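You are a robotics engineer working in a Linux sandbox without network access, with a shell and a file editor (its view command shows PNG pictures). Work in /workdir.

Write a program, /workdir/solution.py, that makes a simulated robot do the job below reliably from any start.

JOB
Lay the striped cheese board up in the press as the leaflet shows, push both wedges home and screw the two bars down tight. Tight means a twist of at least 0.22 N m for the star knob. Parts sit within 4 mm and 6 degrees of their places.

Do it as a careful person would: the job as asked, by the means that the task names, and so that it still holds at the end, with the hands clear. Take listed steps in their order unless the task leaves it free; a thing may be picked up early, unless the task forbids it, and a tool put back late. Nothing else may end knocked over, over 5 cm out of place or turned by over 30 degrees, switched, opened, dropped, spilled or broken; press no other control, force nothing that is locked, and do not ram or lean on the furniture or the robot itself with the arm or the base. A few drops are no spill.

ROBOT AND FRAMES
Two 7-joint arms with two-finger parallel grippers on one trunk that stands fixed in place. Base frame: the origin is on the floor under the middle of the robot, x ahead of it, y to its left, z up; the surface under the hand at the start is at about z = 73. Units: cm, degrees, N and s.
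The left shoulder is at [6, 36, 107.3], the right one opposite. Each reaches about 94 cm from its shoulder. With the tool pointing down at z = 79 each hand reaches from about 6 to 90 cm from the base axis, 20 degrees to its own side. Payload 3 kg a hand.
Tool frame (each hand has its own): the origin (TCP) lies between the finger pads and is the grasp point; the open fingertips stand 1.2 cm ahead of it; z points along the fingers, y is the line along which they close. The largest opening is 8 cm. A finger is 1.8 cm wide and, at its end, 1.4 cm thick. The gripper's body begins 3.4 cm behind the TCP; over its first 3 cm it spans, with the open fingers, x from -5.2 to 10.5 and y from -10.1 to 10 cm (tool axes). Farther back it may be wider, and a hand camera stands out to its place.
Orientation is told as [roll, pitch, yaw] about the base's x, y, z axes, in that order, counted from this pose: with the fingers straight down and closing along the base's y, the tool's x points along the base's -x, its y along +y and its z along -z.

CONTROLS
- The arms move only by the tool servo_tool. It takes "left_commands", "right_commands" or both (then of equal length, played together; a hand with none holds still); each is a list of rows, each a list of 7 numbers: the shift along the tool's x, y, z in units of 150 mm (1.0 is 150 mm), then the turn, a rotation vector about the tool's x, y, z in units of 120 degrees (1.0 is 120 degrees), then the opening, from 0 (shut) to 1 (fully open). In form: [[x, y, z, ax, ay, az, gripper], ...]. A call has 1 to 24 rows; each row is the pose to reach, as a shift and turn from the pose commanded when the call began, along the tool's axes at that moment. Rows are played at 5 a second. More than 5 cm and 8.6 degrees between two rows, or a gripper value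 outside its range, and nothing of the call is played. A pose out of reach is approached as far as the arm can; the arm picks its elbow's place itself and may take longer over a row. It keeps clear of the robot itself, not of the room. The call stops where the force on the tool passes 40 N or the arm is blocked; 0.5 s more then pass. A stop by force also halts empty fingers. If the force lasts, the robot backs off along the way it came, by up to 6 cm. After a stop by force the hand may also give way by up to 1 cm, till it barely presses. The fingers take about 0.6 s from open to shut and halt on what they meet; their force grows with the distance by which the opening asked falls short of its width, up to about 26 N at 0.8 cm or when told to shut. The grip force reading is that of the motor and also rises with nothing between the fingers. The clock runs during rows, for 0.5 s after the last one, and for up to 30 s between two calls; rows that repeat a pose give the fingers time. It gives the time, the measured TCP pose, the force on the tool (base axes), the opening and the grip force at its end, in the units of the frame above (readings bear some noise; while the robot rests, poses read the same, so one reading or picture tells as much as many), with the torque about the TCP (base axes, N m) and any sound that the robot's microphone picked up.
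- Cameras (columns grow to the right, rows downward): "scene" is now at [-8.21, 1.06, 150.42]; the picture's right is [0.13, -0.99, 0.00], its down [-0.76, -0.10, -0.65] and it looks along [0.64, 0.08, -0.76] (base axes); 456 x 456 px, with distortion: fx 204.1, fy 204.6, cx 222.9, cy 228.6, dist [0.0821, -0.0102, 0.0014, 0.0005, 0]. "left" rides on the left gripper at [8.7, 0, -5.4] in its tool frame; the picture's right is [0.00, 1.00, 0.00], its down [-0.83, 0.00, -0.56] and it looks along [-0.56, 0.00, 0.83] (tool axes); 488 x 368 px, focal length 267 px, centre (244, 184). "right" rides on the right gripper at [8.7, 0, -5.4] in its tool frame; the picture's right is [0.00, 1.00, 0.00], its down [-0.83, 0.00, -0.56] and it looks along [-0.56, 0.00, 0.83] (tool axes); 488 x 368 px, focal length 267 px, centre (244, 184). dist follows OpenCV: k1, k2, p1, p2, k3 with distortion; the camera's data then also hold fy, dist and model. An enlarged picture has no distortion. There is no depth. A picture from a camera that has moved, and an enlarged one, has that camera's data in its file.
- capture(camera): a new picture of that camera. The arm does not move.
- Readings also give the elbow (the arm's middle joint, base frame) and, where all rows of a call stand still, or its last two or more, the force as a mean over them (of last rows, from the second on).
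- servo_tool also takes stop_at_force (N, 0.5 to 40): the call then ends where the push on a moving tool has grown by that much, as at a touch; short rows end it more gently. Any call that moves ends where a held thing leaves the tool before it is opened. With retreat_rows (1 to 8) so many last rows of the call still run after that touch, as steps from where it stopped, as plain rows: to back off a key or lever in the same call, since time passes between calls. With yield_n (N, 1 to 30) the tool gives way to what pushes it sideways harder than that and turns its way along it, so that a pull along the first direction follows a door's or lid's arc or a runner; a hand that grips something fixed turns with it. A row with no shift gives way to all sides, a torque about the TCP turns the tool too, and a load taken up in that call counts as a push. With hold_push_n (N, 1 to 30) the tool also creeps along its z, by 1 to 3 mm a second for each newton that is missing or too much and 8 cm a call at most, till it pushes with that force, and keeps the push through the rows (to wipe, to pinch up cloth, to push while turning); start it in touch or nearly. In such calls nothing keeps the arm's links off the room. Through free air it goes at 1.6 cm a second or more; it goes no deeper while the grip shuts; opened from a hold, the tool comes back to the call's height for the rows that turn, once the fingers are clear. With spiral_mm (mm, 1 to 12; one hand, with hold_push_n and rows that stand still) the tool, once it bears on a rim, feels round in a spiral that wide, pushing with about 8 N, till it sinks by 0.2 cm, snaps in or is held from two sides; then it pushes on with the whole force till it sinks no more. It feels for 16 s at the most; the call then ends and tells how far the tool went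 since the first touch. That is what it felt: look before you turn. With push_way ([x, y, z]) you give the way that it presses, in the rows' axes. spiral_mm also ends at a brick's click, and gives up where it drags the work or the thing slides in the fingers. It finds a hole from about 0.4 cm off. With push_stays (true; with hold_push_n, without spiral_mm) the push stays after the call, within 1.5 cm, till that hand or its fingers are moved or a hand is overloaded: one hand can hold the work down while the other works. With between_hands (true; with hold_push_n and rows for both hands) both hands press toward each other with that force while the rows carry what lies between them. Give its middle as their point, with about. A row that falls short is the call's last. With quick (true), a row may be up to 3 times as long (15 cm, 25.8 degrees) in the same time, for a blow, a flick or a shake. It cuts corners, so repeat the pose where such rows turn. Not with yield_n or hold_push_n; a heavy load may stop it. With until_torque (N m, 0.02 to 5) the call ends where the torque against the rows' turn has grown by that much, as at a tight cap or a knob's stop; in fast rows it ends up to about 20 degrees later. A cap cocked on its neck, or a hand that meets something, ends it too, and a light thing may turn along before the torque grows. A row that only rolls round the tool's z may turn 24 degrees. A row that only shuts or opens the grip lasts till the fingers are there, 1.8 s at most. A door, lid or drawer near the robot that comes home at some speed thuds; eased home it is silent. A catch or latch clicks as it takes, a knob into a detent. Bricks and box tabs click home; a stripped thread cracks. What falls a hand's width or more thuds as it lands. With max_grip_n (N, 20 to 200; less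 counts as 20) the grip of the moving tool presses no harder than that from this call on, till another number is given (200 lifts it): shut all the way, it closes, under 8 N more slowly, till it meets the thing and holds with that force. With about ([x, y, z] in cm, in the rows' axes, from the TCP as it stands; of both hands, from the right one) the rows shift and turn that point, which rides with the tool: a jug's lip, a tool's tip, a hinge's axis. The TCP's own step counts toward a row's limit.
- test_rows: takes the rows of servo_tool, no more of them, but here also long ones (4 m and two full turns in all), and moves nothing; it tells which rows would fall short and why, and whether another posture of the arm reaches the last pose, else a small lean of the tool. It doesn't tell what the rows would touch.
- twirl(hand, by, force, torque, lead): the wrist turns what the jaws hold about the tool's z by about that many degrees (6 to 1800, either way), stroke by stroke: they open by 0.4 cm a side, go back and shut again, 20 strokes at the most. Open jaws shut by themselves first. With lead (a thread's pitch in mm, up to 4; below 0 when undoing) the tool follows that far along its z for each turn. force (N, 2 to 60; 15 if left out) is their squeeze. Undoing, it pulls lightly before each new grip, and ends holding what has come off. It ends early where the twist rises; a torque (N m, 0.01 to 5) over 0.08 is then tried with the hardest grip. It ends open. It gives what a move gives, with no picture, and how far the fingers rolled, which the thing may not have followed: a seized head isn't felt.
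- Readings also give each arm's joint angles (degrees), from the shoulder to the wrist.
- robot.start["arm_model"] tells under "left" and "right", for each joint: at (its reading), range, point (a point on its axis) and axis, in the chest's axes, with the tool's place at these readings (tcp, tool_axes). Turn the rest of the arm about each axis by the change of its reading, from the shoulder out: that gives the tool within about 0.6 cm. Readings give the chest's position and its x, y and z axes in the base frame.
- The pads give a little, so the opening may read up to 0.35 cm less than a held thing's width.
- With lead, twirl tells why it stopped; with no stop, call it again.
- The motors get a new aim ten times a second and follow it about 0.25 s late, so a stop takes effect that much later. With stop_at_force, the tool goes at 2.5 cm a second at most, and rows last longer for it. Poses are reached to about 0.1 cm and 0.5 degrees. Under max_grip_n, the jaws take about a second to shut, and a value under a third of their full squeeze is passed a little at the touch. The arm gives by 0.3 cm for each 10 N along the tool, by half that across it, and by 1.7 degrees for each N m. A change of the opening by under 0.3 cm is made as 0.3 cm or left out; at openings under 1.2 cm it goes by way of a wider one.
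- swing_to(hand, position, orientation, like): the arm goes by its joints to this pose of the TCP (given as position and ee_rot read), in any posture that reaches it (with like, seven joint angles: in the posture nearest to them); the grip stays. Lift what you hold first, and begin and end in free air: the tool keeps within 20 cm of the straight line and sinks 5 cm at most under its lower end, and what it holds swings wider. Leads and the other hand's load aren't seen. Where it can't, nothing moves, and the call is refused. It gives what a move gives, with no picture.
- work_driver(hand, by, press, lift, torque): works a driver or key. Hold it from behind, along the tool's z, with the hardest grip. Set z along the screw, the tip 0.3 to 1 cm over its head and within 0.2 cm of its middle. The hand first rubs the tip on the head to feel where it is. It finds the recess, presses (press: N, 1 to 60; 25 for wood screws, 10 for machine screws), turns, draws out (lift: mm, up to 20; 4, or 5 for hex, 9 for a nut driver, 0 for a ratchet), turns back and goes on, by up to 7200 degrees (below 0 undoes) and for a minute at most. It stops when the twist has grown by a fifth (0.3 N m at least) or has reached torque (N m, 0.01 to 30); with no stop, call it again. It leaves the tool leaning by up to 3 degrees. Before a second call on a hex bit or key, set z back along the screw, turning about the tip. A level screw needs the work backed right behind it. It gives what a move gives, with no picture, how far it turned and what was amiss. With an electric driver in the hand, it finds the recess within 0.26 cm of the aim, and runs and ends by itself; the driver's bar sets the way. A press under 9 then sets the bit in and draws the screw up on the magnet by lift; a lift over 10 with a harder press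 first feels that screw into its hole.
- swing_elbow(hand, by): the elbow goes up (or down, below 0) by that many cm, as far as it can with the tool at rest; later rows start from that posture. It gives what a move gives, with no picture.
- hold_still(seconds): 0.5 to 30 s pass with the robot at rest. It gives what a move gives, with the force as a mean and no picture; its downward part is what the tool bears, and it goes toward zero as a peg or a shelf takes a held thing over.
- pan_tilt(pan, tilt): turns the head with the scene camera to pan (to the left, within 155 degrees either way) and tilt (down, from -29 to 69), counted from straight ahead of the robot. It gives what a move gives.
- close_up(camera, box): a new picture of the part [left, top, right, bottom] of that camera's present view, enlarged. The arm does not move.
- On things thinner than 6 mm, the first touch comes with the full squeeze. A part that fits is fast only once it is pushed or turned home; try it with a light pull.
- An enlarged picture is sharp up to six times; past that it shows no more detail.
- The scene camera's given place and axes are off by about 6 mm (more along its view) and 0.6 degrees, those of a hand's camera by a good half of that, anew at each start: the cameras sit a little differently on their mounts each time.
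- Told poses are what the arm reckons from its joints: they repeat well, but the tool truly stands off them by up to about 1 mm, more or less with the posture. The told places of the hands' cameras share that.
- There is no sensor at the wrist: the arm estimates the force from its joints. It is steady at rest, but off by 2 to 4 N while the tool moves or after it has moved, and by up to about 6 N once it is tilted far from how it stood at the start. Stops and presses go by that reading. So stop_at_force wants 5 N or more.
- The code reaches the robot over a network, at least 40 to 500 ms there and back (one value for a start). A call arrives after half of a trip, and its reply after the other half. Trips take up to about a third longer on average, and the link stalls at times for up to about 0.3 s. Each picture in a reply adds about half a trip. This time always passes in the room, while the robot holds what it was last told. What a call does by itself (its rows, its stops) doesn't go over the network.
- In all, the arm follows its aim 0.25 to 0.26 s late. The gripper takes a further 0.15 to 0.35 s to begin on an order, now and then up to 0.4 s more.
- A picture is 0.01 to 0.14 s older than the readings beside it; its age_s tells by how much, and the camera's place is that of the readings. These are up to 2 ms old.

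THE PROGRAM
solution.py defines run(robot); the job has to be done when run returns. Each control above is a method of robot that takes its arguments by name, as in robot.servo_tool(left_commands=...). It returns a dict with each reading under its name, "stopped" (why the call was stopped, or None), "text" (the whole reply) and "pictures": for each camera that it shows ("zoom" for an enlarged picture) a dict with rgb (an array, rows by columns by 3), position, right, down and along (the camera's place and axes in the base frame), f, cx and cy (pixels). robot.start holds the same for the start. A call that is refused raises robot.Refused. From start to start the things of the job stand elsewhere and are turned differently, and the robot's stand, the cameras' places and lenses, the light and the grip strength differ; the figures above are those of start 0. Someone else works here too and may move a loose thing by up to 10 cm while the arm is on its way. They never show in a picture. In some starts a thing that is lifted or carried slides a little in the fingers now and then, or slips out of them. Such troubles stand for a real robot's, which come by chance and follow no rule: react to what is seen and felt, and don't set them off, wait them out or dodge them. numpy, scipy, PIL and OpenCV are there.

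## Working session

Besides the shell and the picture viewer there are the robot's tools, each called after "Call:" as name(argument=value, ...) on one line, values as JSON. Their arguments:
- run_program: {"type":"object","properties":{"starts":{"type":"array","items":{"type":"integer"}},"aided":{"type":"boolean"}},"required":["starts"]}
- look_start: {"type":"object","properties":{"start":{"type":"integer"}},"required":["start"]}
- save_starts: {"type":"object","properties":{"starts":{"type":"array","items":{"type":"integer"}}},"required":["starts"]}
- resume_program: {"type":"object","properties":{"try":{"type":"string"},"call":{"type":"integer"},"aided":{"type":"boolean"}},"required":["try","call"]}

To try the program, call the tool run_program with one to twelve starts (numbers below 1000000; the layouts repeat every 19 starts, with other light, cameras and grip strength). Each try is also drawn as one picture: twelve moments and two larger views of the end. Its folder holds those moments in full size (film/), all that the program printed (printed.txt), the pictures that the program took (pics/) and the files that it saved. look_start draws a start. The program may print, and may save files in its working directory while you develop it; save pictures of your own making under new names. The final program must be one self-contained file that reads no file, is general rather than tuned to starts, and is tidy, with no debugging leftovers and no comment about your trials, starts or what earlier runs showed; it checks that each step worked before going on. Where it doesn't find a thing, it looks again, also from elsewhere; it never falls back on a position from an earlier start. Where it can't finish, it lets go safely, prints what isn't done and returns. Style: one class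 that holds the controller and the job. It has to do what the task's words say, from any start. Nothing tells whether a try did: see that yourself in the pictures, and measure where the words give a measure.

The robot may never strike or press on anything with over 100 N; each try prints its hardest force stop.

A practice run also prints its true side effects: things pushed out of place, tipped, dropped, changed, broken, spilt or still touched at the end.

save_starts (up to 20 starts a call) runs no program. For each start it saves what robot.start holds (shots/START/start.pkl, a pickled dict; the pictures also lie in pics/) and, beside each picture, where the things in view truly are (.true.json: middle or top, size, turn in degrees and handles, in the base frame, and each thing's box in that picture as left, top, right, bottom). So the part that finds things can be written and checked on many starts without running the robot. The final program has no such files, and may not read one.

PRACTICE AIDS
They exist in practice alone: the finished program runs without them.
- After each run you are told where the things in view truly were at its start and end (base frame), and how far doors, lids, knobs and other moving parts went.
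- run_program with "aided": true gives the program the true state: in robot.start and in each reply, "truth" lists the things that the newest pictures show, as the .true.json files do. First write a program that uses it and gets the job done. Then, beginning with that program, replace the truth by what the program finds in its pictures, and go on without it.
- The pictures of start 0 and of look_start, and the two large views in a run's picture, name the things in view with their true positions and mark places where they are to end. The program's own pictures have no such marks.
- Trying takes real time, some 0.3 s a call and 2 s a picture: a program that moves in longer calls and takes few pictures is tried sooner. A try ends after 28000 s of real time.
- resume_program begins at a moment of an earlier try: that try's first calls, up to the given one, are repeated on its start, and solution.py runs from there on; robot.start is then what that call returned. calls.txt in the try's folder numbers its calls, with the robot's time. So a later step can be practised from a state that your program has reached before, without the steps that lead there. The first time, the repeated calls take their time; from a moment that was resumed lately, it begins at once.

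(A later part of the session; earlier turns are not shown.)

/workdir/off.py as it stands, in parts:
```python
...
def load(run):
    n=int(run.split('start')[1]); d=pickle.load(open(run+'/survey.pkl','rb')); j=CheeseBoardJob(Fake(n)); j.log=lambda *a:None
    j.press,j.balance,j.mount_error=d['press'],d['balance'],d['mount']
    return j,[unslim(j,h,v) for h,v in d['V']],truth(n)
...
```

```bash
cd /workdir && cat src/67_regrip.py src/70_job.py src/89_dev.py src/90_run.py; cat ed.py lg.sh pk.py
```

```text
    # ---------------------------------------------------------------- parts that lie badly

    def drag(self, part):
        """Draws a hemmed-in part into the open with the shut fingers on its top."""
        skin = carry(part.at, part.shape.skin)
        foot, top = skin[:, 2].min(), skin[:, 2].max()
        obstacles = self.obstacles(part.at[:3, 3], 34, part)
        fixed = np.vstack([self.ground, self.clutter, carry(self.press, PRESS.skin)]
                          + [carry(other.at, other.shape.skin) for other in self.seated])
        trees = [(cKDTree(points[points[:, 2] > foot + 0.7, :2]), weight)
                 for points, weight in ((fixed, 1.0), (obstacles.points, 0.3))]
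        way = max(circle(1, 16), key=lambda way: sum(
            weight * np.minimum(tree.query(skin[:, :2] + way * k)[0], 3).mean()
            for tree, weight in trees for k in (1, 2, 3, 4.5)))
        way, hand = np.r_[way, 0], self.nearest_hand(part.at)
        spot = np.r_[part.at[:2, 3], top + FINGERTIP] + 0.3 * way
        inward = unit(np.cross(UP, self.shoulder[hand] - spot))
        tools = [self.hand_pose(spot, yaw, inward * lean)
                 for lean in (0, 20, 35) for yaw in range(0, 360, 10)]

        def room(tool):
            return min(0.5, *(self.headroom(pose(way * k) @ tool, 0, obstacles, 0.6) + 0.25 * k
                              for k in (0, 4.5))) if self.comfortable(hand, tool) else -np.inf

        tool = max(tools, key=room)
        self.log("drag", part.kind, way, room(tool), self.heading(hand, tool)[:2])  # DEV
        if room(tool) < -0.6:
            raise RuntimeError(f"a {part.kind} lies where no hand can get at it")
        self.opening[hand] = 0
        self.travel(hand, raised(tool, 3))
        self.touch(hand, raised(tool, -1.5), 5, 0.2)
        start = self.tool(hand)
        self.play(hand, [pose(way * k) @ start for k in np.r_[0, 0:4.6:0.35, 4.2:2.2:-0.35]],
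                  hold_push_n=7, push_way=(-start[2, :3]).tolist())
        self.move(hand, raised(self.tool(hand), 3), 1.0)
        part.at, part.misses = pose(way * 2) @ part.at, 0

    def hand_over(self):
        """Passes a beam on its side, or a small part on its head, the right way up."""
        giver, part, shape = self.held.hand, self.held.part, self.held.part.shape
        taker, offset = OTHER[giver], -self.held.grip[0, 3]
        lean = np.array([SIDE[giver] * (45 if shape.ends else 85), 0, 0])
        meeting = self.hand_pose((50 + offset, 0, BENCH + 24), 180 * bool(shape.ends), -lean)
        self.travel(giver, meeting)
        self.regard_load()
        at = self.tool(giver) @ self.held.grip
        free = carry(self.held.grip, shape.points)[:, 2].max() - FINGERTIP - 0.2
        offset, depth = ((max(shape.offset, 9.5 - offset), shape.depth) if shape.ends
                         else (0, np.clip(free, 0.8, shape.depth)))
        wanted = inverse(self.hand_pose((0, 0, 0), 0, lean)) @ at
        grasp = min((self.grasp_in(shape, stance, offset, depth) for stance in shape.stances),
                    key=lambda grasp: np.linalg.norm(turn_of(wanted @ grasp.tool)))
        self.opening[taker] = grasp.width + 1.2
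        self.go_over(taker, at @ grasp.tool @ pose((0, 0, -14)))
        self.settle(taker, at @ grasp.tool @ pose((0, 0, -3)))
        if not self.touch(taker, at @ grasp.tool, 9, 0.45):
            self.jaws(taker, 0, max_grip_n=200)
        self.log("handover", self.width(taker), grasp.width, self.reading[taker + "_ee_rot"], self.force(taker), self.force(giver))  # DEV
        if abs(self.width(taker) - grasp.width) < 0.5:
            self.held = Record(**vars(grasp), hand=taker, part=part)
        empty = OTHER[self.held.hand]
        self.jaws(empty, max(self.width(empty), grasp.width) + 1.2)
        self.move(empty, self.tool(empty) @ pose((0, 0, -14)), 2.0)
        self.park(empty)
        self.regard_load()

    def free_spots(self, shape, axes, near):
        """Poses in which a part, so turned, would lie on bare level ground; the nearest first."""
        spots = self.level_grid((34, -46), (80, 47), 2.0, 0).reshape(-1, 3)
        outline = thinned(shape.skin @ axes.T * (1, 1, 0), 2.0)
        outline = thinned((outline[:, None] + corners((-1.5, -1.5, 0), (1.5, 1.5, 0)))
                          .reshape(-1, 3), 2.0)
        points = (spots[:, None] + outline).reshape(-1, 3)
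        heights, seen = (values.reshape(len(spots), -1) for values in self.ground_at(points))
        gaps = cKDTree(self.obstacles(near, 200).points[:, :2]).query(points[:, :2])[0]
        gaps = gaps.reshape(len(spots), -1).min(1)
        spots[:, 2] = np.median(heights, 1) - (shape.points @ axes.T)[:, 2].min()
        costs = (np.linalg.norm(spots - near, axis=1) + 60 * np.ptp(heights, axis=1)
                 + 60 * (1 - seen.mean(1)) - 8 * np.minimum(gaps, 3))
        low, high = np.percentile(self.ground[:, :2], (1, 99), axis=0)
        inside = ((points[:, :2] > low) & (points[:, :2] < high - 3)).reshape(len(spots), -1).all(1)
        fit = inside & (gaps > 1.1) & (np.ptp(heights, axis=1) < 0.8) & (seen.mean(1) > 0.6)
        return [pose(spot, axes) for spot in spots[fit][np.argsort(costs[fit])]]

    def resting_poses(self, step):
        """Places to put the held part: upright if the hand allows it, else as it lay."""
        held, seat = self.held, self.press @ step.seat
        shape, hands = held.part.shape, (held.hand, self.nearest_hand(seat))
        near = np.mean([self.shoulder[hand] for hand in hands], 0) * (1, 0.7, 0) + (52, 0, BENCH)
        twin = min(shape.twins, key=lambda twin: round((held.grip @ twin)[2, 2], 2))
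        tools = [turned(seat, UP * yaw) @ inverse(held.grip @ twin)
                 for yaw in sorted(range(-180, 180, 30), key=abs)]
        leans = [swing(tool[:3, 2], -UP) for tool in tools]
        ways = [turned(tool, unit(lean) * ease) @ held.grip for ease in (0, 11)
                for tool, lean in zip(tools, leans) if np.linalg.norm(lean) - ease < 56]
        ways += [turned(held.part.at, UP * yaw) for yaw in self.chance.permutation(24) * 15]
        for way in ways:
            spots = [at for at in self.free_spots(shape, way[:3, :3], near)
                     if max(np.linalg.norm((self.shoulder[h] - at[:3, 3])[:2]) for h in hands) < 75
                     and self.comfortable(held.hand, at @ inverse(held.grip))]
            yield from spots[:25]

    def put_aside(self, step):
        """Sets the held part down in the open, to be taken anew."""
        held = self.held
        for at in self.resting_poses(step):
            tool = at @ inverse(held.grip)
            if self.headroom(tool, held.width + 1, self.obstacles(at[:3, 3], 34)) > 0:
                break
        else:
            raise RuntimeError(f"there is no room to put a {held.part.kind} down")
        self.log("put aside", at[:3, 3], at[:3, 2], self.heading(held.hand, tool)[:2])  # DEV
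        self.travel(held.hand, raised(tool, 5))
        self.touch(held.hand, raised(tool, 0.6), 8, 0.5)
        self.touch(held.hand, raised(self.tool(held.hand), -1.4), 5, 0.2)
        if self.width(held.hand) < 0.8:
            raise InterruptedError(f"the {held.part.kind} slipped out")
        if self.tool(held.hand)[2, 3] > tool[2, 3] + 1.3:
            self.clutter = np.vstack([self.clutter, carry(at, held.part.shape.skin)])
            raise InterruptedError("something lies where the bench was bare")
        held.part.at = self.tool(held.hand) @ held.grip
        self.loose.append(held.part)
        self.let_go(held.hand)

    def change_grip(self, step):
        shape, grip = self.held.part.shape, self.held.grip
        upright = max(-(grip @ twin)[2, 2] for twin in shape.twins)
        if upright < (0.5 if shape.ends else -0.8):
            self.hand_over()
        else:
            self.put_aside(step)

    # ---------------------------------------------------------------- putting in place

    def placing(self, hand, grasp, step):
        """The tool's pose that lands a part so gripped for its step, or None if there is none."""
        if (not grasp.square or step.kind == "knob" and abs(grasp.grip[0, 3]) > 0.3
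                or step.kind == "wedge" and abs(grasp.grip[1, 1]) < 0.95):
            return None
        tools = [self.press @ step.landing @ twin @ inverse(grasp.grip)
                 for twin in SHAPES[step.kind].twins]
        tools = [tool for tool in tools if angle_between(tool[:3, 2], -UP) < step.lean]
        for tool in sorted(tools, key=lambda tool: abs(self.heading(hand, tool)[2] + 20)):
            if self.comfortable(hand, tool) and self.headroom(
                    tool, grasp.width + 0.4, self.obstacles(tool[:3, 3], 22), 0.4) > -0.35:
                return tool
        return None

    def place_press(self, at):
        for part in self.seated:
            part.at = at @ inverse(self.press) @ part.at
        self.press = at

    def look_at_press(self, hand, also=()):
        """Finds the press anew, since it stands loose; gives the two views."""
        views = self.look_twice(hand, carry(self.press, corners((-12, -13, 0), (12, 13, 3))),
                                (0, 7, 0))
        for span, yaws in ((1.2, (-1.5, 0, 1.5)), (11, range(-30, 31, 3))):
            blockers = self.solids(self.seated + list(also))[5:] if span < 2 else ()
            guesses = [turned(self.press, UP * yaw) for yaw in yaws]
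            at = self.hunt(views, PRESS, guesses, (span, span, 0), 0.2 + span / 40, 1, blockers)[0]
            at = self.fit(views, PRESS, at, 0.3, SLIDING, blockers)
            self.log("press", hand, at[:3, 3], turn_of(at)[2], self.support(views, PRESS, at, blockers))  # DEV
            if self.support(views, PRESS, at, blockers) > LEAST_SCORE:
                self.place_press(at)
                break
        return views

    def aim(self, step):
        """Holds the part over its landing and measures both; gives the tool's pose there."""
        held = self.held
        self.travel(held.hand, raised(self.placing(held.hand, held, step), step.clear + 1.5))
        views = [self.regard_load()]
        load = Record(shape=held.part.shape, at=self.tool(held.hand) @ held.grip)
        blockers = self.solids(self.seated + [load])[5:]
        at = self.fit(views, PRESS, self.press, 0.25, RESTING, blockers)
        self.log("aim", held.hand, (at - self.press)[:3, 3], turn_of(at)[2], self.support(views, PRESS, at, blockers))  # DEV
        if self.support(views, PRESS, at, blockers) > 0.3:
            self.place_press(at)
        else:
            self.look_at_press(OTHER[held.hand])
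        return self.placing(held.hand, held, step)

    def set_down(self, step):
        """Feels the held part down onto its landing, each further time a little beside it."""
        held, hand, tool = self.held, self.held.hand, self.aim(step)
        if tool is None:
            return
        nudge = np.array(step.nudges[step.tries % len(step.nudges)])
        step.tries += 1
        tool = turned(pose(self.press[:3, :2] @ nudge[:2]) @ tool, UP * nudge[2])
        if np.linalg.norm((tool - self.tool(hand))[:2, 3]) > 2.5:
            self.travel(hand, raised(tool, step.clear + 1.5))
        self.settle(hand, raised(tool, step.clear))
        self.touch(hand, raised(tool, -0.4), 5, 0.25)
        short = self.tool(hand)[2, 3] - tool[2, 3]
        self.log("down", short, (self.tool(hand) - tool)[:2, 3], self.force(hand), self.reading["stopped"] and self.reading["stopped"][25:70])  # DEV
        before = held.grip
        if held.part.shape.ends or self.width(hand) < 0.8:
            self.regard_load()
        if short > 0.5 or abs(turn_of(held.grip @ inverse(before))[1]) > 2:
            self.move(hand, raised(tool, step.clear + 1.5), 1.0)
            return
        held.part.at = self.tool(hand) @ held.grip
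        if step.kind != "knob":
            self.let_go(hand, 0.55)
        self.finish(hand, held.part, step)

    def on_track(self, part, step):
        """Whether a part lies rightly turned between its landing and its seat."""
        at = inverse(self.press) @ part.at
        track = np.array([[step.seat[:3, 3], step.landing[:3, 3] + 0.01]])
        errors = [inverse(step.seat) @ at @ twin for twin in part.shape.twins]
        angles = [angle_between(error[:3, 2], UP) if step.kind == "knob"
                  else np.linalg.norm(turn_of(error)) for error in errors]
        return off_lines(at[None, :3, 3], track).min() < 0.35 and min(angles) < 10

    def pose_at_press(self, hand, place):
        """A hand, this one if it can, and its pose at a place in the press, closing along x."""
        for hand, yaw in itertools.product((hand, OTHER[hand]), (-90, 90)):
            tool = self.press @ self.hand_pose(place, yaw * SIDE[hand])
            if self.comfortable(hand, tool):
                return hand, tool
        raise RuntimeError("the press is out of reach")

    def push_strip(self, hand, step):
        """Slides a strip against the others with the flanks of both fingers."""
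        flank = SHAPES[step.kind].half[1] + 0.9
        begin, end = max(step.landing[1, 3] - flank - 0.5, -9.65), step.seat[1, 3] - flank
        hand, tool = self.pose_at_press(hand, (0, begin, FINGERTIP + 0.5))
        way = self.press[:3, 1]
        self.opening[hand] = 5.2
        self.travel(hand, raised(tool, 4))
        self.settle(hand, raised(tool, 2.2))
        self.touch(hand, tool, 7, 0.45)
        tool = self.tool(hand)
        self.touch(hand, pose(way * (end - begin + 0.12)) @ tool, 6, 0.25)
        self.log("pushed", hand, carry(inverse(self.press), self.tool(hand)[:3, 3]) - (0, end, 1.72), self.force(hand), bool(self.reading["stopped"]))  # DEV
        eased = pose(-0.25 * way) @ self.tool(hand)
        self.play(hand, [eased] + self.line(hand, eased, raised(eased, 4), 1.5))

    def press_wedge(self, hand, step):
        """Pushes a wedge down with the shut fingers till it sinks no more."""
        hand, tool = self.pose_at_press(hand, step.seat[:3, 3] + UP * (WEDGE.half[2] + FINGERTIP))
        self.opening[hand] = 0
        self.travel(hand, raised(tool, 3.5))
        self.touch(hand, tool, 5, 0.25)
        for force in (20, 30, 30, 30):
            height = self.tool(hand)[2, 3]
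            self.play(hand, [self.tool(hand)] * 10, hold_push_n=force)
            self.log("wedge", force, (self.tool(hand) - tool)[:3, 3], self.force(hand))  # DEV
            if force == 30 and height - self.tool(hand)[2, 3] < 0.08:
                break
        self.move(hand, raised(tool, 5), 1.0)

    def screw_down(self, hand, step):
        """Turns the held knob down its stud till it is tight; False if it does not get so."""
        self.held = None
        for _ in range(4):
            self.reading = self.robot.twirl(hand=hand, by=1080, force=15, torque=TWIST, lead=LEAD)
            self.log("twirl", self.reading["fingers rolled"], carry(inverse(self.press @ step.seat), self.tool(hand)[:3, 3]), self.reading["stopped"])  # DEV
            if self.reading["stopped"]:
                break
        tight = "torque" in (self.reading["stopped"] or "")
        self.jaws(hand, 5.4)
        self.move(hand, raised(self.tool(hand), 4), 1.0)
        return tight

    def finish(self, hand, part, step):
        """Takes a landed part the rest of its way, then looks whether it sits in its seat."""
        self.lost, firm = part, True
        part.at = self.press @ step.landing
        self.loose.append(part)
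        try:
            if step.kind == "knob":
                firm = self.screw_down(hand, step)
            elif step.kind == "wedge":
                self.press_wedge(hand, step)
            elif step.kind != "bar":
                self.push_strip(hand, step)
            part.at = self.press @ step.seat
            hand = min(SIDE, key=lambda hand: np.linalg.norm((self.tool(hand) - part.at)[:3, 3]))
            views = self.look_at_press(hand, [part])
        finally:
            self.loose.pop()
        part.at = self.press @ step.seat
        found = self.refound(views, part)
        self.log("confirm", step.kind, (found.at - part.at)[:3, 3], turn_of(inverse(part.at) @ found.at), found.score, self.truth_error(part))  # DEV
        if found.score < LEAST_SCORE:
            return
        self.lost = None
        if firm and self.on_track(found, step) and np.linalg.norm((found.at - part.at)[:3, 3]) < 0.3:
            self.seated.append(part)
            step.done = True
        else:
            self.loose.append(found)
            self.stray = found

    # ---------------------------------------------------------------- the job

    @staticmethod
    def plan():
        """The leaflet's steps: where in the press each part is set down, and where it ends."""
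        def step(kind, seat, beside, clear, lean, nudges, depth=None):
            return Record(kind=kind, seat=seat, landing=pose(beside) @ seat, clear=clear, lean=lean,
                          nudges=[(0, 0, 0)] * 2 + nudges, depth=depth or SHAPES[kind].depth,
                          tries=0, done=False)

        along = [(x, 0, 0) for x in (0.12, -0.12, 0.24, -0.24)]
        around = [(x, y, 0) for x, y in circle(0.1, 4)]
        edges = FENCE - np.cumsum([2 * SHAPES[kind].half[1] for kind in PATTERN])
        seats = [pose(SHAPES[kind].half * (0, 1, 1) + (0, edge, 0))
                 for kind, edge in zip(PATTERN, edges)]
        steps = [step(kind, seat, (0, -1.9, 0), 2.4, 14, along)
                 for kind, seat in zip(PATTERN[:-1], seats)]
        steps += [step(PATTERN[-1], seats[-1], (0, -0.25, 0.75), 1.9, 4, along, 0.75)]
        steps += [step("wedge", pose((x, -9.8, 2.3), turn(UP * -90)), UP * 1.5, 1.2, 26, along)
                  for x in (3.3, -3.3)]
        steps += [step("bar", pose((x, 0, 3.4), turn(UP * 90)), UP * 0, 3.5, 14,
                       [(0, 0, 0.4), (0, 0, -0.4)] + around) for x, _ in STUDS[::2]]
        steps += [step("knob", pose((*STUDS[k], 5.75)), UP * 0.62, 0.7, 5, around)
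                  for k in (1, 0, 3, 2)]
        return steps

    def advance(self, step):
        """Does the next thing that brings a step nearer to its end."""
        if self.held and self.width(self.held.hand) < 0.8:
            self.lost, self.lost.at = self.held.part, self.tool(self.held.hand)
            self.held = None
        if self.held:
            if self.placing(self.held.hand, self.held, step) is None:
                self.change_grip(step)
            else:
                self.set_down(step)
        elif self.lost or not any(part.kind == step.kind for part in self.loose):
            self.search_again(step.kind, (self.lost.at if self.lost else self.press)[:3, 3])
            finds = [part for part in self.loose if part.kind == step.kind]
            if not finds:
                raise RuntimeError(f"no {step.kind} is to be found")
            self.lost, self.stray = None, finds[-1]
        else:
            self.take_up(step)

    def carry_out(self, step):
        self.log("STEP", step.kind, step.seat[:3, 3])  # DEV
        for _ in range(30):
            try:
                self.advance(step)
            except InterruptedError as trouble:
                print(f"Trying again: {trouble}")
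                self.log("TROUBLE", trouble)  # DEV
            if step.done:
                self.checkpoint()  # DEV
                return
        raise RuntimeError(f"a {step.kind} will not go to its place")

    def clear_hands(self):
        """Lowers what is held till it rests, lets go and parks both hands."""
        if self.held:
            hand = self.held.hand
            self.touch(hand, raised(self.tool(hand), BENCH - self.tool(hand)[2, 3]), 6, 0.5)
            self.let_go(hand)
        for hand in SIDE if self.clutter is not None else ():
            self.park(hand)

    def run(self):
        steps = self.plan()
        try:
            if not self.restore(steps):  # DEV
                self.get_to_know_bench()
            self.checkpoint()  # DEV
            for step in steps:
                if step.done or len(self.seated) >= STOP_AFTER: continue  # DEV
                self.carry_out(step)
        except (RuntimeError, InterruptedError, self.robot.Refused) as trouble:
            left = Counter(step.kind for step in steps if not step.done)
            print(f"Stopped: {trouble}. Not in place: {dict(left)}")
        self.clear_hands()

    def log(self, *what):  # DEV
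        print("%.0f" % self.reading["t"], *[np.round(w, 2) if isinstance(w, (float, np.floating, np.ndarray)) else w for w in what], file=open("log.txt", "a"))  # DEV

    def truth_error(self, part):  # DEV
        things = [t for t in getattr(self.robot, "last_truth", None) or () if part.kind in t["name"].split()]  # DEV
        if not things: return ""  # DEV
        t = min(things, key=lambda t: np.linalg.norm(part.at[:3, 3] - t["centre"]))  # DEV
        return "ERR %s yaw %s tilt %s" % (np.round(part.at[:3, 3] - t["centre"], 2), t["yaw"], t["tilt"])  # DEV

    def checkpoint(self):  # DEV
        import pickle  # DEV
        slim = lambda parts: [(p.kind, p.at, p.score) for p in parts]  # DEV
        state = {k: getattr(self, k) for k in ("mount_error", "balance", "press", "ground", "far_edge", "clutter")}  # DEV
        pickle.dump((state, slim(self.loose), slim(self.seated)), open("state%d.pkl" % len(self.seated), "wb"))  # DEV
        self.log("CHECKPOINT", len(self.seated), "call", self.robot.calls)  # DEV

    def restore(self, steps):  # DEV
        if not STATE: return False  # DEV
        import pickle, base64, zlib  # DEV
        state, loose, seated = pickle.loads(zlib.decompress(base64.b64decode(STATE)))  # DEV
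        vars(self).update(state); self.ground = np.float64(self.ground); self.clutter = np.float64(self.clutter); self.ground_tree = cKDTree(self.ground[:, :2])  # DEV
        self.loose, self.seated = ([Record(kind=k, shape=SHAPES[k], at=at, score=s, misses=0) for k, at, s in parts] for parts in (loose, seated))  # DEV
        for step in steps[:len(seated)]: step.done = True  # DEV
        return True  # DEV


class Spy:  # DEV
    def __init__(self, robot): self.robot, self.calls, self.last_truth, self.start, self.Refused = robot, 0, None, robot.start, robot.Refused  # DEV
    def __getattr__(self, name):  # DEV
        def call(**options):  # DEV
            reply = getattr(self.robot, name)(**options); self.calls += 1  # DEV
            if name in ("capture", "close_up"): self.last_truth = reply.get("truth")  # DEV
            odd = {k: v for k, v in reply.items() if "sound" in k or "heard" in k or "short" in k}  # DEV
            if odd or "limit" in str(reply.get("stopped")): print("   call", self.calls, odd, reply.get("stopped"), file=open("log.txt", "a"))  # DEV
            return reply  # DEV
        return call  # DEV
STATE, STOP_AFTER = None, 99  # DEV
def run(robot):
    np.set_printoptions(precision=2, suppress=True, linewidth=200); robot = Spy(robot)  # DEV
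    CheeseBoardJob(robot).run()
import glob
def sub(a,b):
    fs=[f for f in glob.glob('/workdir/src/*.py') if a in open(f).read()]
    assert len(fs)==1,(a,fs)
    s=open(fs[0]).read(); assert s.count(a)==1,(a,s.count(a)); open(fs[0],'w').write(s.replace(a,b))
def redef(name,text):
    """replace a function or method (with its decorator) by text"""
    import re
    for f in glob.glob('/workdir/src/*.py'):
        s=open(f).read(); m=re.search(r'^( *)(@.*\n *)?def %s\('%name,s,re.M)
        if m:
            ind=len(m.group(1)); e=re.compile(r'\n+(?= {0,%d}\S)'%ind).search(s,m.end())
            end=e.start() if e else len(s.rstrip())
            open(f,'w').write(s[:m.start()]+text.strip('\n')+s[end:] if text else s[:m.start()].rstrip('\n')+s[end:]); return
    assert 0,name
#!/bin/bash
# lg.sh run_glob checkpoint lines
grep -v "found" runs/$1/log.txt | awk "/CHECKPOINT $2 /{p=1} p" | head -$3 | sed 's/  */ /g; s/\[ /[/g; s/ \]/]/g; s/np.float64//; s/and): the force on the tool changed by as muc/F/' | cut -c1-${4:-160}
from off import *
a=sys.argv[1:]; fs=[f for i in range(0,len(a),3) for f in timed('runs/'+a[i],float(a[i+1]),float(a[i+2]))]; print([os.path.basename(f) for f in fs])
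sheet([cv2.resize(cv2.imread(f),(440,332),interpolation=cv2.INTER_AREA) for f in fs],min(4,len(fs)))
```

View /workdir/start0/pics/000_scene.png

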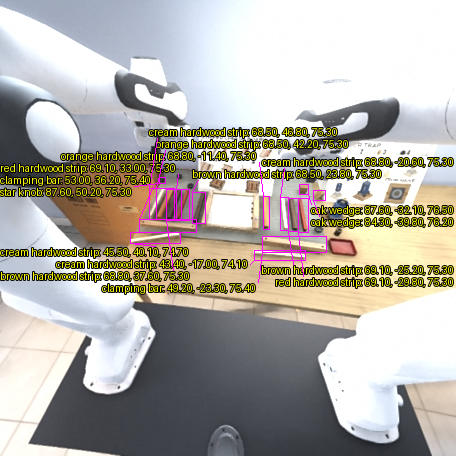

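```bash
cd /workdir && cat off.py t13.py; ls runs | tail -12; ls runs/018_start5; sed -n 1,12p runs/018_start5/calls.txt | cut -c1-300
```

```text
import glob,pickle,json,sys,time,os
os.environ['OPENBLAS_NUM_THREADS']='1'
_s=''.join(open(f).read() for f in sorted(glob.glob('/workdir/src/[0-8]*.py'))); open('/workdir/lib.py','w').write(_s)
exec(compile(_s,'/workdir/lib.py','exec'))
np.set_printoptions(precision=2,suppress=True,linewidth=200)
class Fake:
    def __init__(s,n): s.start=pickle.load(open(f'/workdir/shots/{n%19}/start.pkl','rb'))
    def capture(s,camera): return s.start
def unslim(j,h,d):
    T=d['told']; v=j.view_of(dict(rgb=d['rgb'],position=T[:3,3],right=T[:3,0],down=T[:3,1],along=T[:3,2],f=d['focal'],cx=d['centre'][0]+.5,cy=d['centre'][1]+.5),h); return v
def load(run):
    n=int(run.split('start')[1]); d=pickle.load(open(run+'/survey.pkl','rb')); j=CheeseBoardJob(Fake(n)); j.log=lambda *a:None
    j.press,j.balance,j.mount_error=d['press'],d['balance'],d['mount']
    return j,[unslim(j,h,v) for h,v in d['V']],truth(n)
def truth(n):
    seen={}
    for c in ['scene','left','right']:
        for t in json.load(open(f'/workdir/shots/{n%19}/pics/000_{c}.true.json'))['things']:
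            w=t['name'].split(); t['kind']=w[0] if 'strip' in w else w[-1]; seen[tuple(t['centre'])]=t
    return list(seen.values())
def draw(j,v,parts,sc=1):
    im=cv2.resize(np.ascontiguousarray(v.picture['rgb'][...,::-1]),None,fx=sc,fy=sc,interpolation=cv2.INTER_CUBIC)
    for p in parts:
        e=j.visible_edges(v,p.shape,p.at)
        for u in project(v,carry(p.at,e[:,0])): cv2.circle(im,tuple((((u+.5)*sc-.5)*8).astype(int)),7,(255,255,0),-1,cv2.LINE_AA,3)
    return im
def sheet(ims,cols):
    ims=ims+[ims[0]*0]*(-len(ims)%cols); cv2.imwrite('/workdir/m.png',np.vstack([np.hstack(ims[i:i+cols]) for i in range(0,len(ims),cols)]))
def tint(j,V,p):
    j.colour_fit(j.best_views(V,carry(p.at,p.shape.points),5),p.kind,p.at); return j.last_tint
def compare(j,V,F,T,kinds):
    T=[t for t in T if t['kind'] in kinds]; used=set(); good=[]
    for p in F:
        c=[(np.linalg.norm(p.at[:3,3]-t['centre']),i) for i,t in enumerate(T) if t['kind']==p.kind]; e,i=min(c)
        if e<.4: used.add(i); good.append(p)
        else: print('  EXTRA',p.kind,p.at[:3,3],p.at[:3,0],'%.2f e=%.2f'%(p.score,e))
        if e<.4 and p.shape is not WIDE and abs(angle_between(p.at[:3,2]*(np.sign(p.at[2,2]) if p.kind in BEAMS else 1),UP)-T[i]['tilt'])>6: print('  TILT',p.kind,p.at[:3,3],p.at[:3,2],T[i]['tilt'])
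    for i,t in enumerate(T):
        if i not in used: print('  MISSED',t['kind'],t['centre'],t['tilt'])
    print('  ',' '.join('%s %.2f %s'%(k,min(p.score for p in good if p.kind==k),np.mean([tint(j,V,p) for p in good if p.kind==k],0)) for k in kinds if any(p.kind==k for p in good)))
def topview(P,k=3,sc=2):
    Q=P[(P[:,0]>20.5)&(P[:,0]<110)&(abs(P[:,1])<74)]; Q=Q[np.argsort(Q[:,2])]
    H=np.zeros((90*k,150*k),np.uint8); H[((110-Q[:,0])*k).astype(int),((75-Q[:,1])*k).astype(int)]=np.clip(np.sqrt(np.maximum(Q[:,2]-72.5,.1)/25)*255,1,255)
    im=cv2.applyColorMap(H,cv2.COLORMAP_TURBO); im[H==0]=0; return cv2.resize(im,None,fx=sc,fy=sc,interpolation=0)
def load2(run):
    j,V,T=load(run); E,S,H=pickle.load(open(run+'/relief.pkl','rb'))
    for v,h in zip(V,H): v.heights=h
    return j,V,T,E,S
def pic(f):
    d=json.load(open(f[:-3]+'json')); d['rgb']=cv2.imread(f)[...,::-1]; return d
def rawviews(run):
    n=int(run.split('start')[1]); j=CheeseBoardJob(Fake(n)); j.log=lambda *a:print(*[np.round(w,2) if isinstance(w,(float,np.floating,np.ndarray)) else w for w in a])
    fs=sorted(glob.glob(run+'/pics/*.png')); fs=fs[[i for i,f in enumerate(fs) if 'zoom' in f][0]+1:]; k=21 if int(run.split('/')[1][:3])>=14 else 9
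    return j,{h:[j.view_of(pic(f),h) for f in fs if h in f][:8+k] for h in SIDE}
def load3(run):
    n=int(run.split('start')[1]); j=CheeseBoardJob(Fake(n)); j.log=print
    if os.path.exists(run+'/state0.pkl'):
        d,loose,_=pickle.load(open(run+'/state0.pkl','rb')); d['loose']=loose
    else: d=pickle.load(open(run+'/stock.pkl','rb'))
    vars(j).update(d); j.ground_tree=cKDTree(j.ground[:,:2])
    j.loose=[Record(kind=k,shape=SHAPES[k],at=levelled(at,16/SHAPES[k].half[0]),score=s,misses=0) for k,at,s in d['loose']]
    return j
def why(j,p,step,n=5):
    ob=j.obstacles(p.at[:3,3],34,p); R=[]
    for g in j.grasps(p,step.depth):
        for h in SIDE:
            tool=p.at@g.tool
            if j.comfortable(h,tool):
                o=g.width+.5; rs=[room_below(moved_planes(tool,pl),ob.points,.4*(ob.berths+.5*(k>=4))) for k,(_,pl) in enumerate(hand_shape(round(o,1)).solids)]
                k=np.argmin(rs); pl=moved_planes(tool,hand_shape(round(o,1)).solids[k][1])
                R.append((j.headroom(tool,o,ob,.4),h,g,k,pl,np.array(rs)))
    print(len(R),'comfortable')
    for r,h,g,k,pl,rs in sorted(R,key=lambda r:-r[0])[:n]:
        i=np.argmin([room_below(pl,ob.points[i:i+1],.4*(ob.berths[i:i+1]+.5*(k>=4))) for i in range(len(ob.points))])
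        print('  %.1f'%r,h,'%.0f'%j.heading(h,p.at@g.tool)[0],j.heading(h,p.at@g.tool)[1].round(),k,ob.points[i],rs.round(1))
def picfiles(run):
    return sorted((f for f in glob.glob(run+'/pics/*.png') if not os.path.basename(f).startswith('000')),key=lambda f:int(os.path.basename(f).split('_')[0]))
def timed(run,t0,t1):
    ts=[float(l.split()[1]) for l in open(run+'/calls.txt') if l.split()[-1] in('capture','close_up')]; fs=picfiles(run); assert len(ts)==len(fs),(len(ts),len(fs))
    return [f for t,f in zip(ts,fs) if t0<=t<=t1]
def state(run,k):
    n=int(run.split('start')[1]); j=CheeseBoardJob(Fake(n)); j.log=lambda *a:None
    d,lo,se=pickle.load(open(run+'/state%d.pkl'%k,'rb')); vars(j).update(d); j.ground_tree=cKDTree(j.ground[:,:2])
    j.loose,j.seated=([Record(kind=k,shape=SHAPES[k],at=at,score=s,misses=0) for k,at,s in P] for P in (lo,se)); return j
from off import *
for run in sys.argv[1:]:
    j=load3(run); steps=j.plan(); print(run)
    for step in steps:
        t=time.time(); P=[p for p in j.loose if p.kind==step.kind]
        if not P: print('  none',step.kind); continue
        G=[j.plan_grasp(p,step) for p in P]; k=np.argmin([g.cost+.03*np.linalg.norm((p.at-j.press@step.seat)[:3,3]) if g else 40 for g,p in zip(G,P)]); g,p=G[k],P[k]
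        j.loose=[q for q in j.loose if q is not p]
        for rep in range(3):
            if not g: print('  NO GRASP',p.kind,p.at[:3,3]); break
            y,l,_=j.heading(g.hand,p.at@g.tool)
            if g.cost>1 or rep: print('  ',p.kind,p.at[:3,3],g.hand,'cost %.1f yaw %.0f'%(g.cost,y),l[:2].round(),g.grip[:3,3],'%.1f %.1fs'%(g.opening,time.time()-t))
            if j.placing(g.hand,g,step) is not None: break
            j.held=g
            for at in j.resting_poses(step):
                if j.headroom(at@inverse(g.grip),g.width+1,j.obstacles(at[:3,3],34))>0: break
            else: print('      NO ROOM'); break
            print('      aside',at[:3,3],at[:3,2],j.heading(g.hand,at@inverse(g.grip))[1][:2].round()); p.at=levelled(at,20); j.held=None; g=j.plan_grasp(p,step)
        p.at=j.press@step.seat; j.seated.append(p)
014_start33
014_start34
015_start32
016_start32
017_start3
018_start16
018_start3
018_start4
018_start5
018_start7
018_start8
019_start3
calls.txt
film
film.png
log.txt
pics
printed.txt
solution.py
state0.pkl
state1.pkl
state10.pkl
state11.pkl
state12.pkl
state2.pkl
state3.pkl
state4.pkl
state5.pkl
state6.pkl
state7.pkl
state8.pkl
state9.pkl
1 0.2 s capture
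2 0.7 s capture
3 3.4 s servo_tool
4 6.1 s servo_tool
5 6.5 s capture
6 7.0 s close_up
7 13.4 s servo_tool
8 14.8 s servo_tool
9 15.1 s capture
10 18.2 s servo_tool
11 18.5 s capture
12 21.3 s servo_tool
```

```bash
cd /workdir && cat x.py | cut -c1-200 | head -40; cat runs/019_start3/printed.txt | cut -c1-700 | head -40; python3 - <<'E'
import pickle
s=pickle.load(open('/workdir/shots/0/start.pkl','rb'))
print(s.keys())
import pprint; pprint.pprint(s['arm_model'],width=200,compact=True)
E
```

```text
def run(robot):
    np.set_printoptions(precision=2,suppress=True,linewidth=200)
    j=CheeseBoardJob(robot); print(robot.start['text'][:1500])
    T=j.tool('left'); print(robot.test_rows(left_commands=[[0,0,.25,0,0,0,0]])['text'])
t: 825.5
left_position: [61.93, -4.84, 87.24]
left_ee_rot: [0.1, 0.4, 0.0]
left_force: [0.6, 0.5, -0.9]
left_ft_torque: [-0.01, -0.01, 0.22]
left_gripper_width: 2.13
left_grip_force: 38.8
left_joint angles: [163.8, -85.3, -93.4, 86.9, -84.8, 87.0, 70.5]
left_elbow: [38.6, 36.89, 109.4]
left hand out of reach, approached as far as the arm can: row 10 (row 10: joint 1 at its end (1 is at the shoulder); short by 1.2 cm and 0.0 degrees)
right_position: [40.26, -50.04, 104.26]
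right_ee_rot: [-0.1, 0.4, 0.1]
right_force: [0.6, 1.6, 0.5]
right_ft_torque: [-0.21, 0.15, 0.03]
right_gripper_width: 8.01
right_grip_force: 0.0
right_joint angles: [40.5, -54.1, -55.8, 148.9, -44.1, 74.9, 14.0]
right_elbow: [-7.02, -56.09, 129.6]
left joints allow a turn about the tool's z of: [270.0, -40.0]
chest position: [0.02, 0.01, 107.29]
chest axes: [[1.0, 0.0001, -0.0001], [-0.0001, 1.0, 0.0], [0.0001, 0.0, 1.0]]
head pan, tilt: [3.1, 53.4]
every row is in reach
dict_keys(['stopped', 'text', 't', 'left_position', 'left_ee_rot', 'left_force', 'left_ft_torque', 'left_gripper_width', 'left_grip_force', 'left_joint angles', 'left_elbow', 'right_position', 'right_ee_rot', 'right_force', 'right_ft_torque', 'right_gripper_width', 'right_grip_force', 'right_joint angles', 'right_elbow', 'chest position', 'chest axes', 'head pan, tilt', 'pictures', 'arm_model'])
{'left': {'at': [4.43, 1.29, -0.17, 115.12, 0.0, 63.59, 4.27],
          'axis': [[0.0, 0.0, -1.0], [0.0773, 0.997, 0.0], [-0.0224, 0.0017, -0.9997], [0.0744, 0.9972, 0.0001], [-0.8932, 0.0666, 0.4448], [0.0744, 0.9972, 0.0001], [-0.0001, -0.0001, 1.0]],
          'point': [[6.0, 36.0, 0.0], [6.0, 36.0, 0.0], [6.71, 35.94, 31.59], [14.93, 35.33, 31.41], [52.89, 32.5, 21.72], [52.89, 32.5, 21.72], [61.67, 31.85, 11.02]],
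          'range': [[-164.0, 164.0], [-99.0, 99.0], [-164.0, 164.0], [6.0, 174.0], [-164.0, 164.0], [-33.0, 179.0], [-209.0, 119.0]],
          'slides': [False, False, False, False, False, False, False],
          'tcp': [61.67, 31.85, 1.02],
          'tool_axes': [[-1.0, 0.0, -0.0001], [0.0, 1.0, 0.0001], [0.0001, 0.0001, -1.0]]},
 'right': {'at': [12.16, -2.35, 6.37, 123.0, 0.3, 59.35, 18.4],
           'axis': [[0.0, 0.0, 1.0], [-0.2107, 0.9776, 0.0], [-0.0401, -0.0086, 0.9992], [-0.3178, 0.9482, -0.0046], [0.8163, 0.2711, -0.51], [-0.3152, 0.949, -0.0001], [-0.0003, -0.0001, -1.0]],
           'point': [[6.0, -36.0, 0.0], [6.0, -36.0, 0.0], [4.73, -36.27, 31.57], [12.55, -33.65, 31.91], [47.87, -21.87, 19.42], [47.87, -21.87, 19.42], [56.22, -19.1, 8.72]],
           'range': [[-164.0, 164.0], [-99.0, 99.0], [-164.0, 164.0], [6.0, 174.0], [-164.0, 164.0], [-33.0, 179.0], [-209.0, 119.0]],
           'slides': [False, False, False, False, False, False, False],
           'tcp': [56.22, -19.1, -1.28],
           'tool_axes': [[-1.0, 0.0004, 0.0003], [0.0004, 1.0, -0.0001], [-0.0003, -0.0001, -1.0]]}}
```

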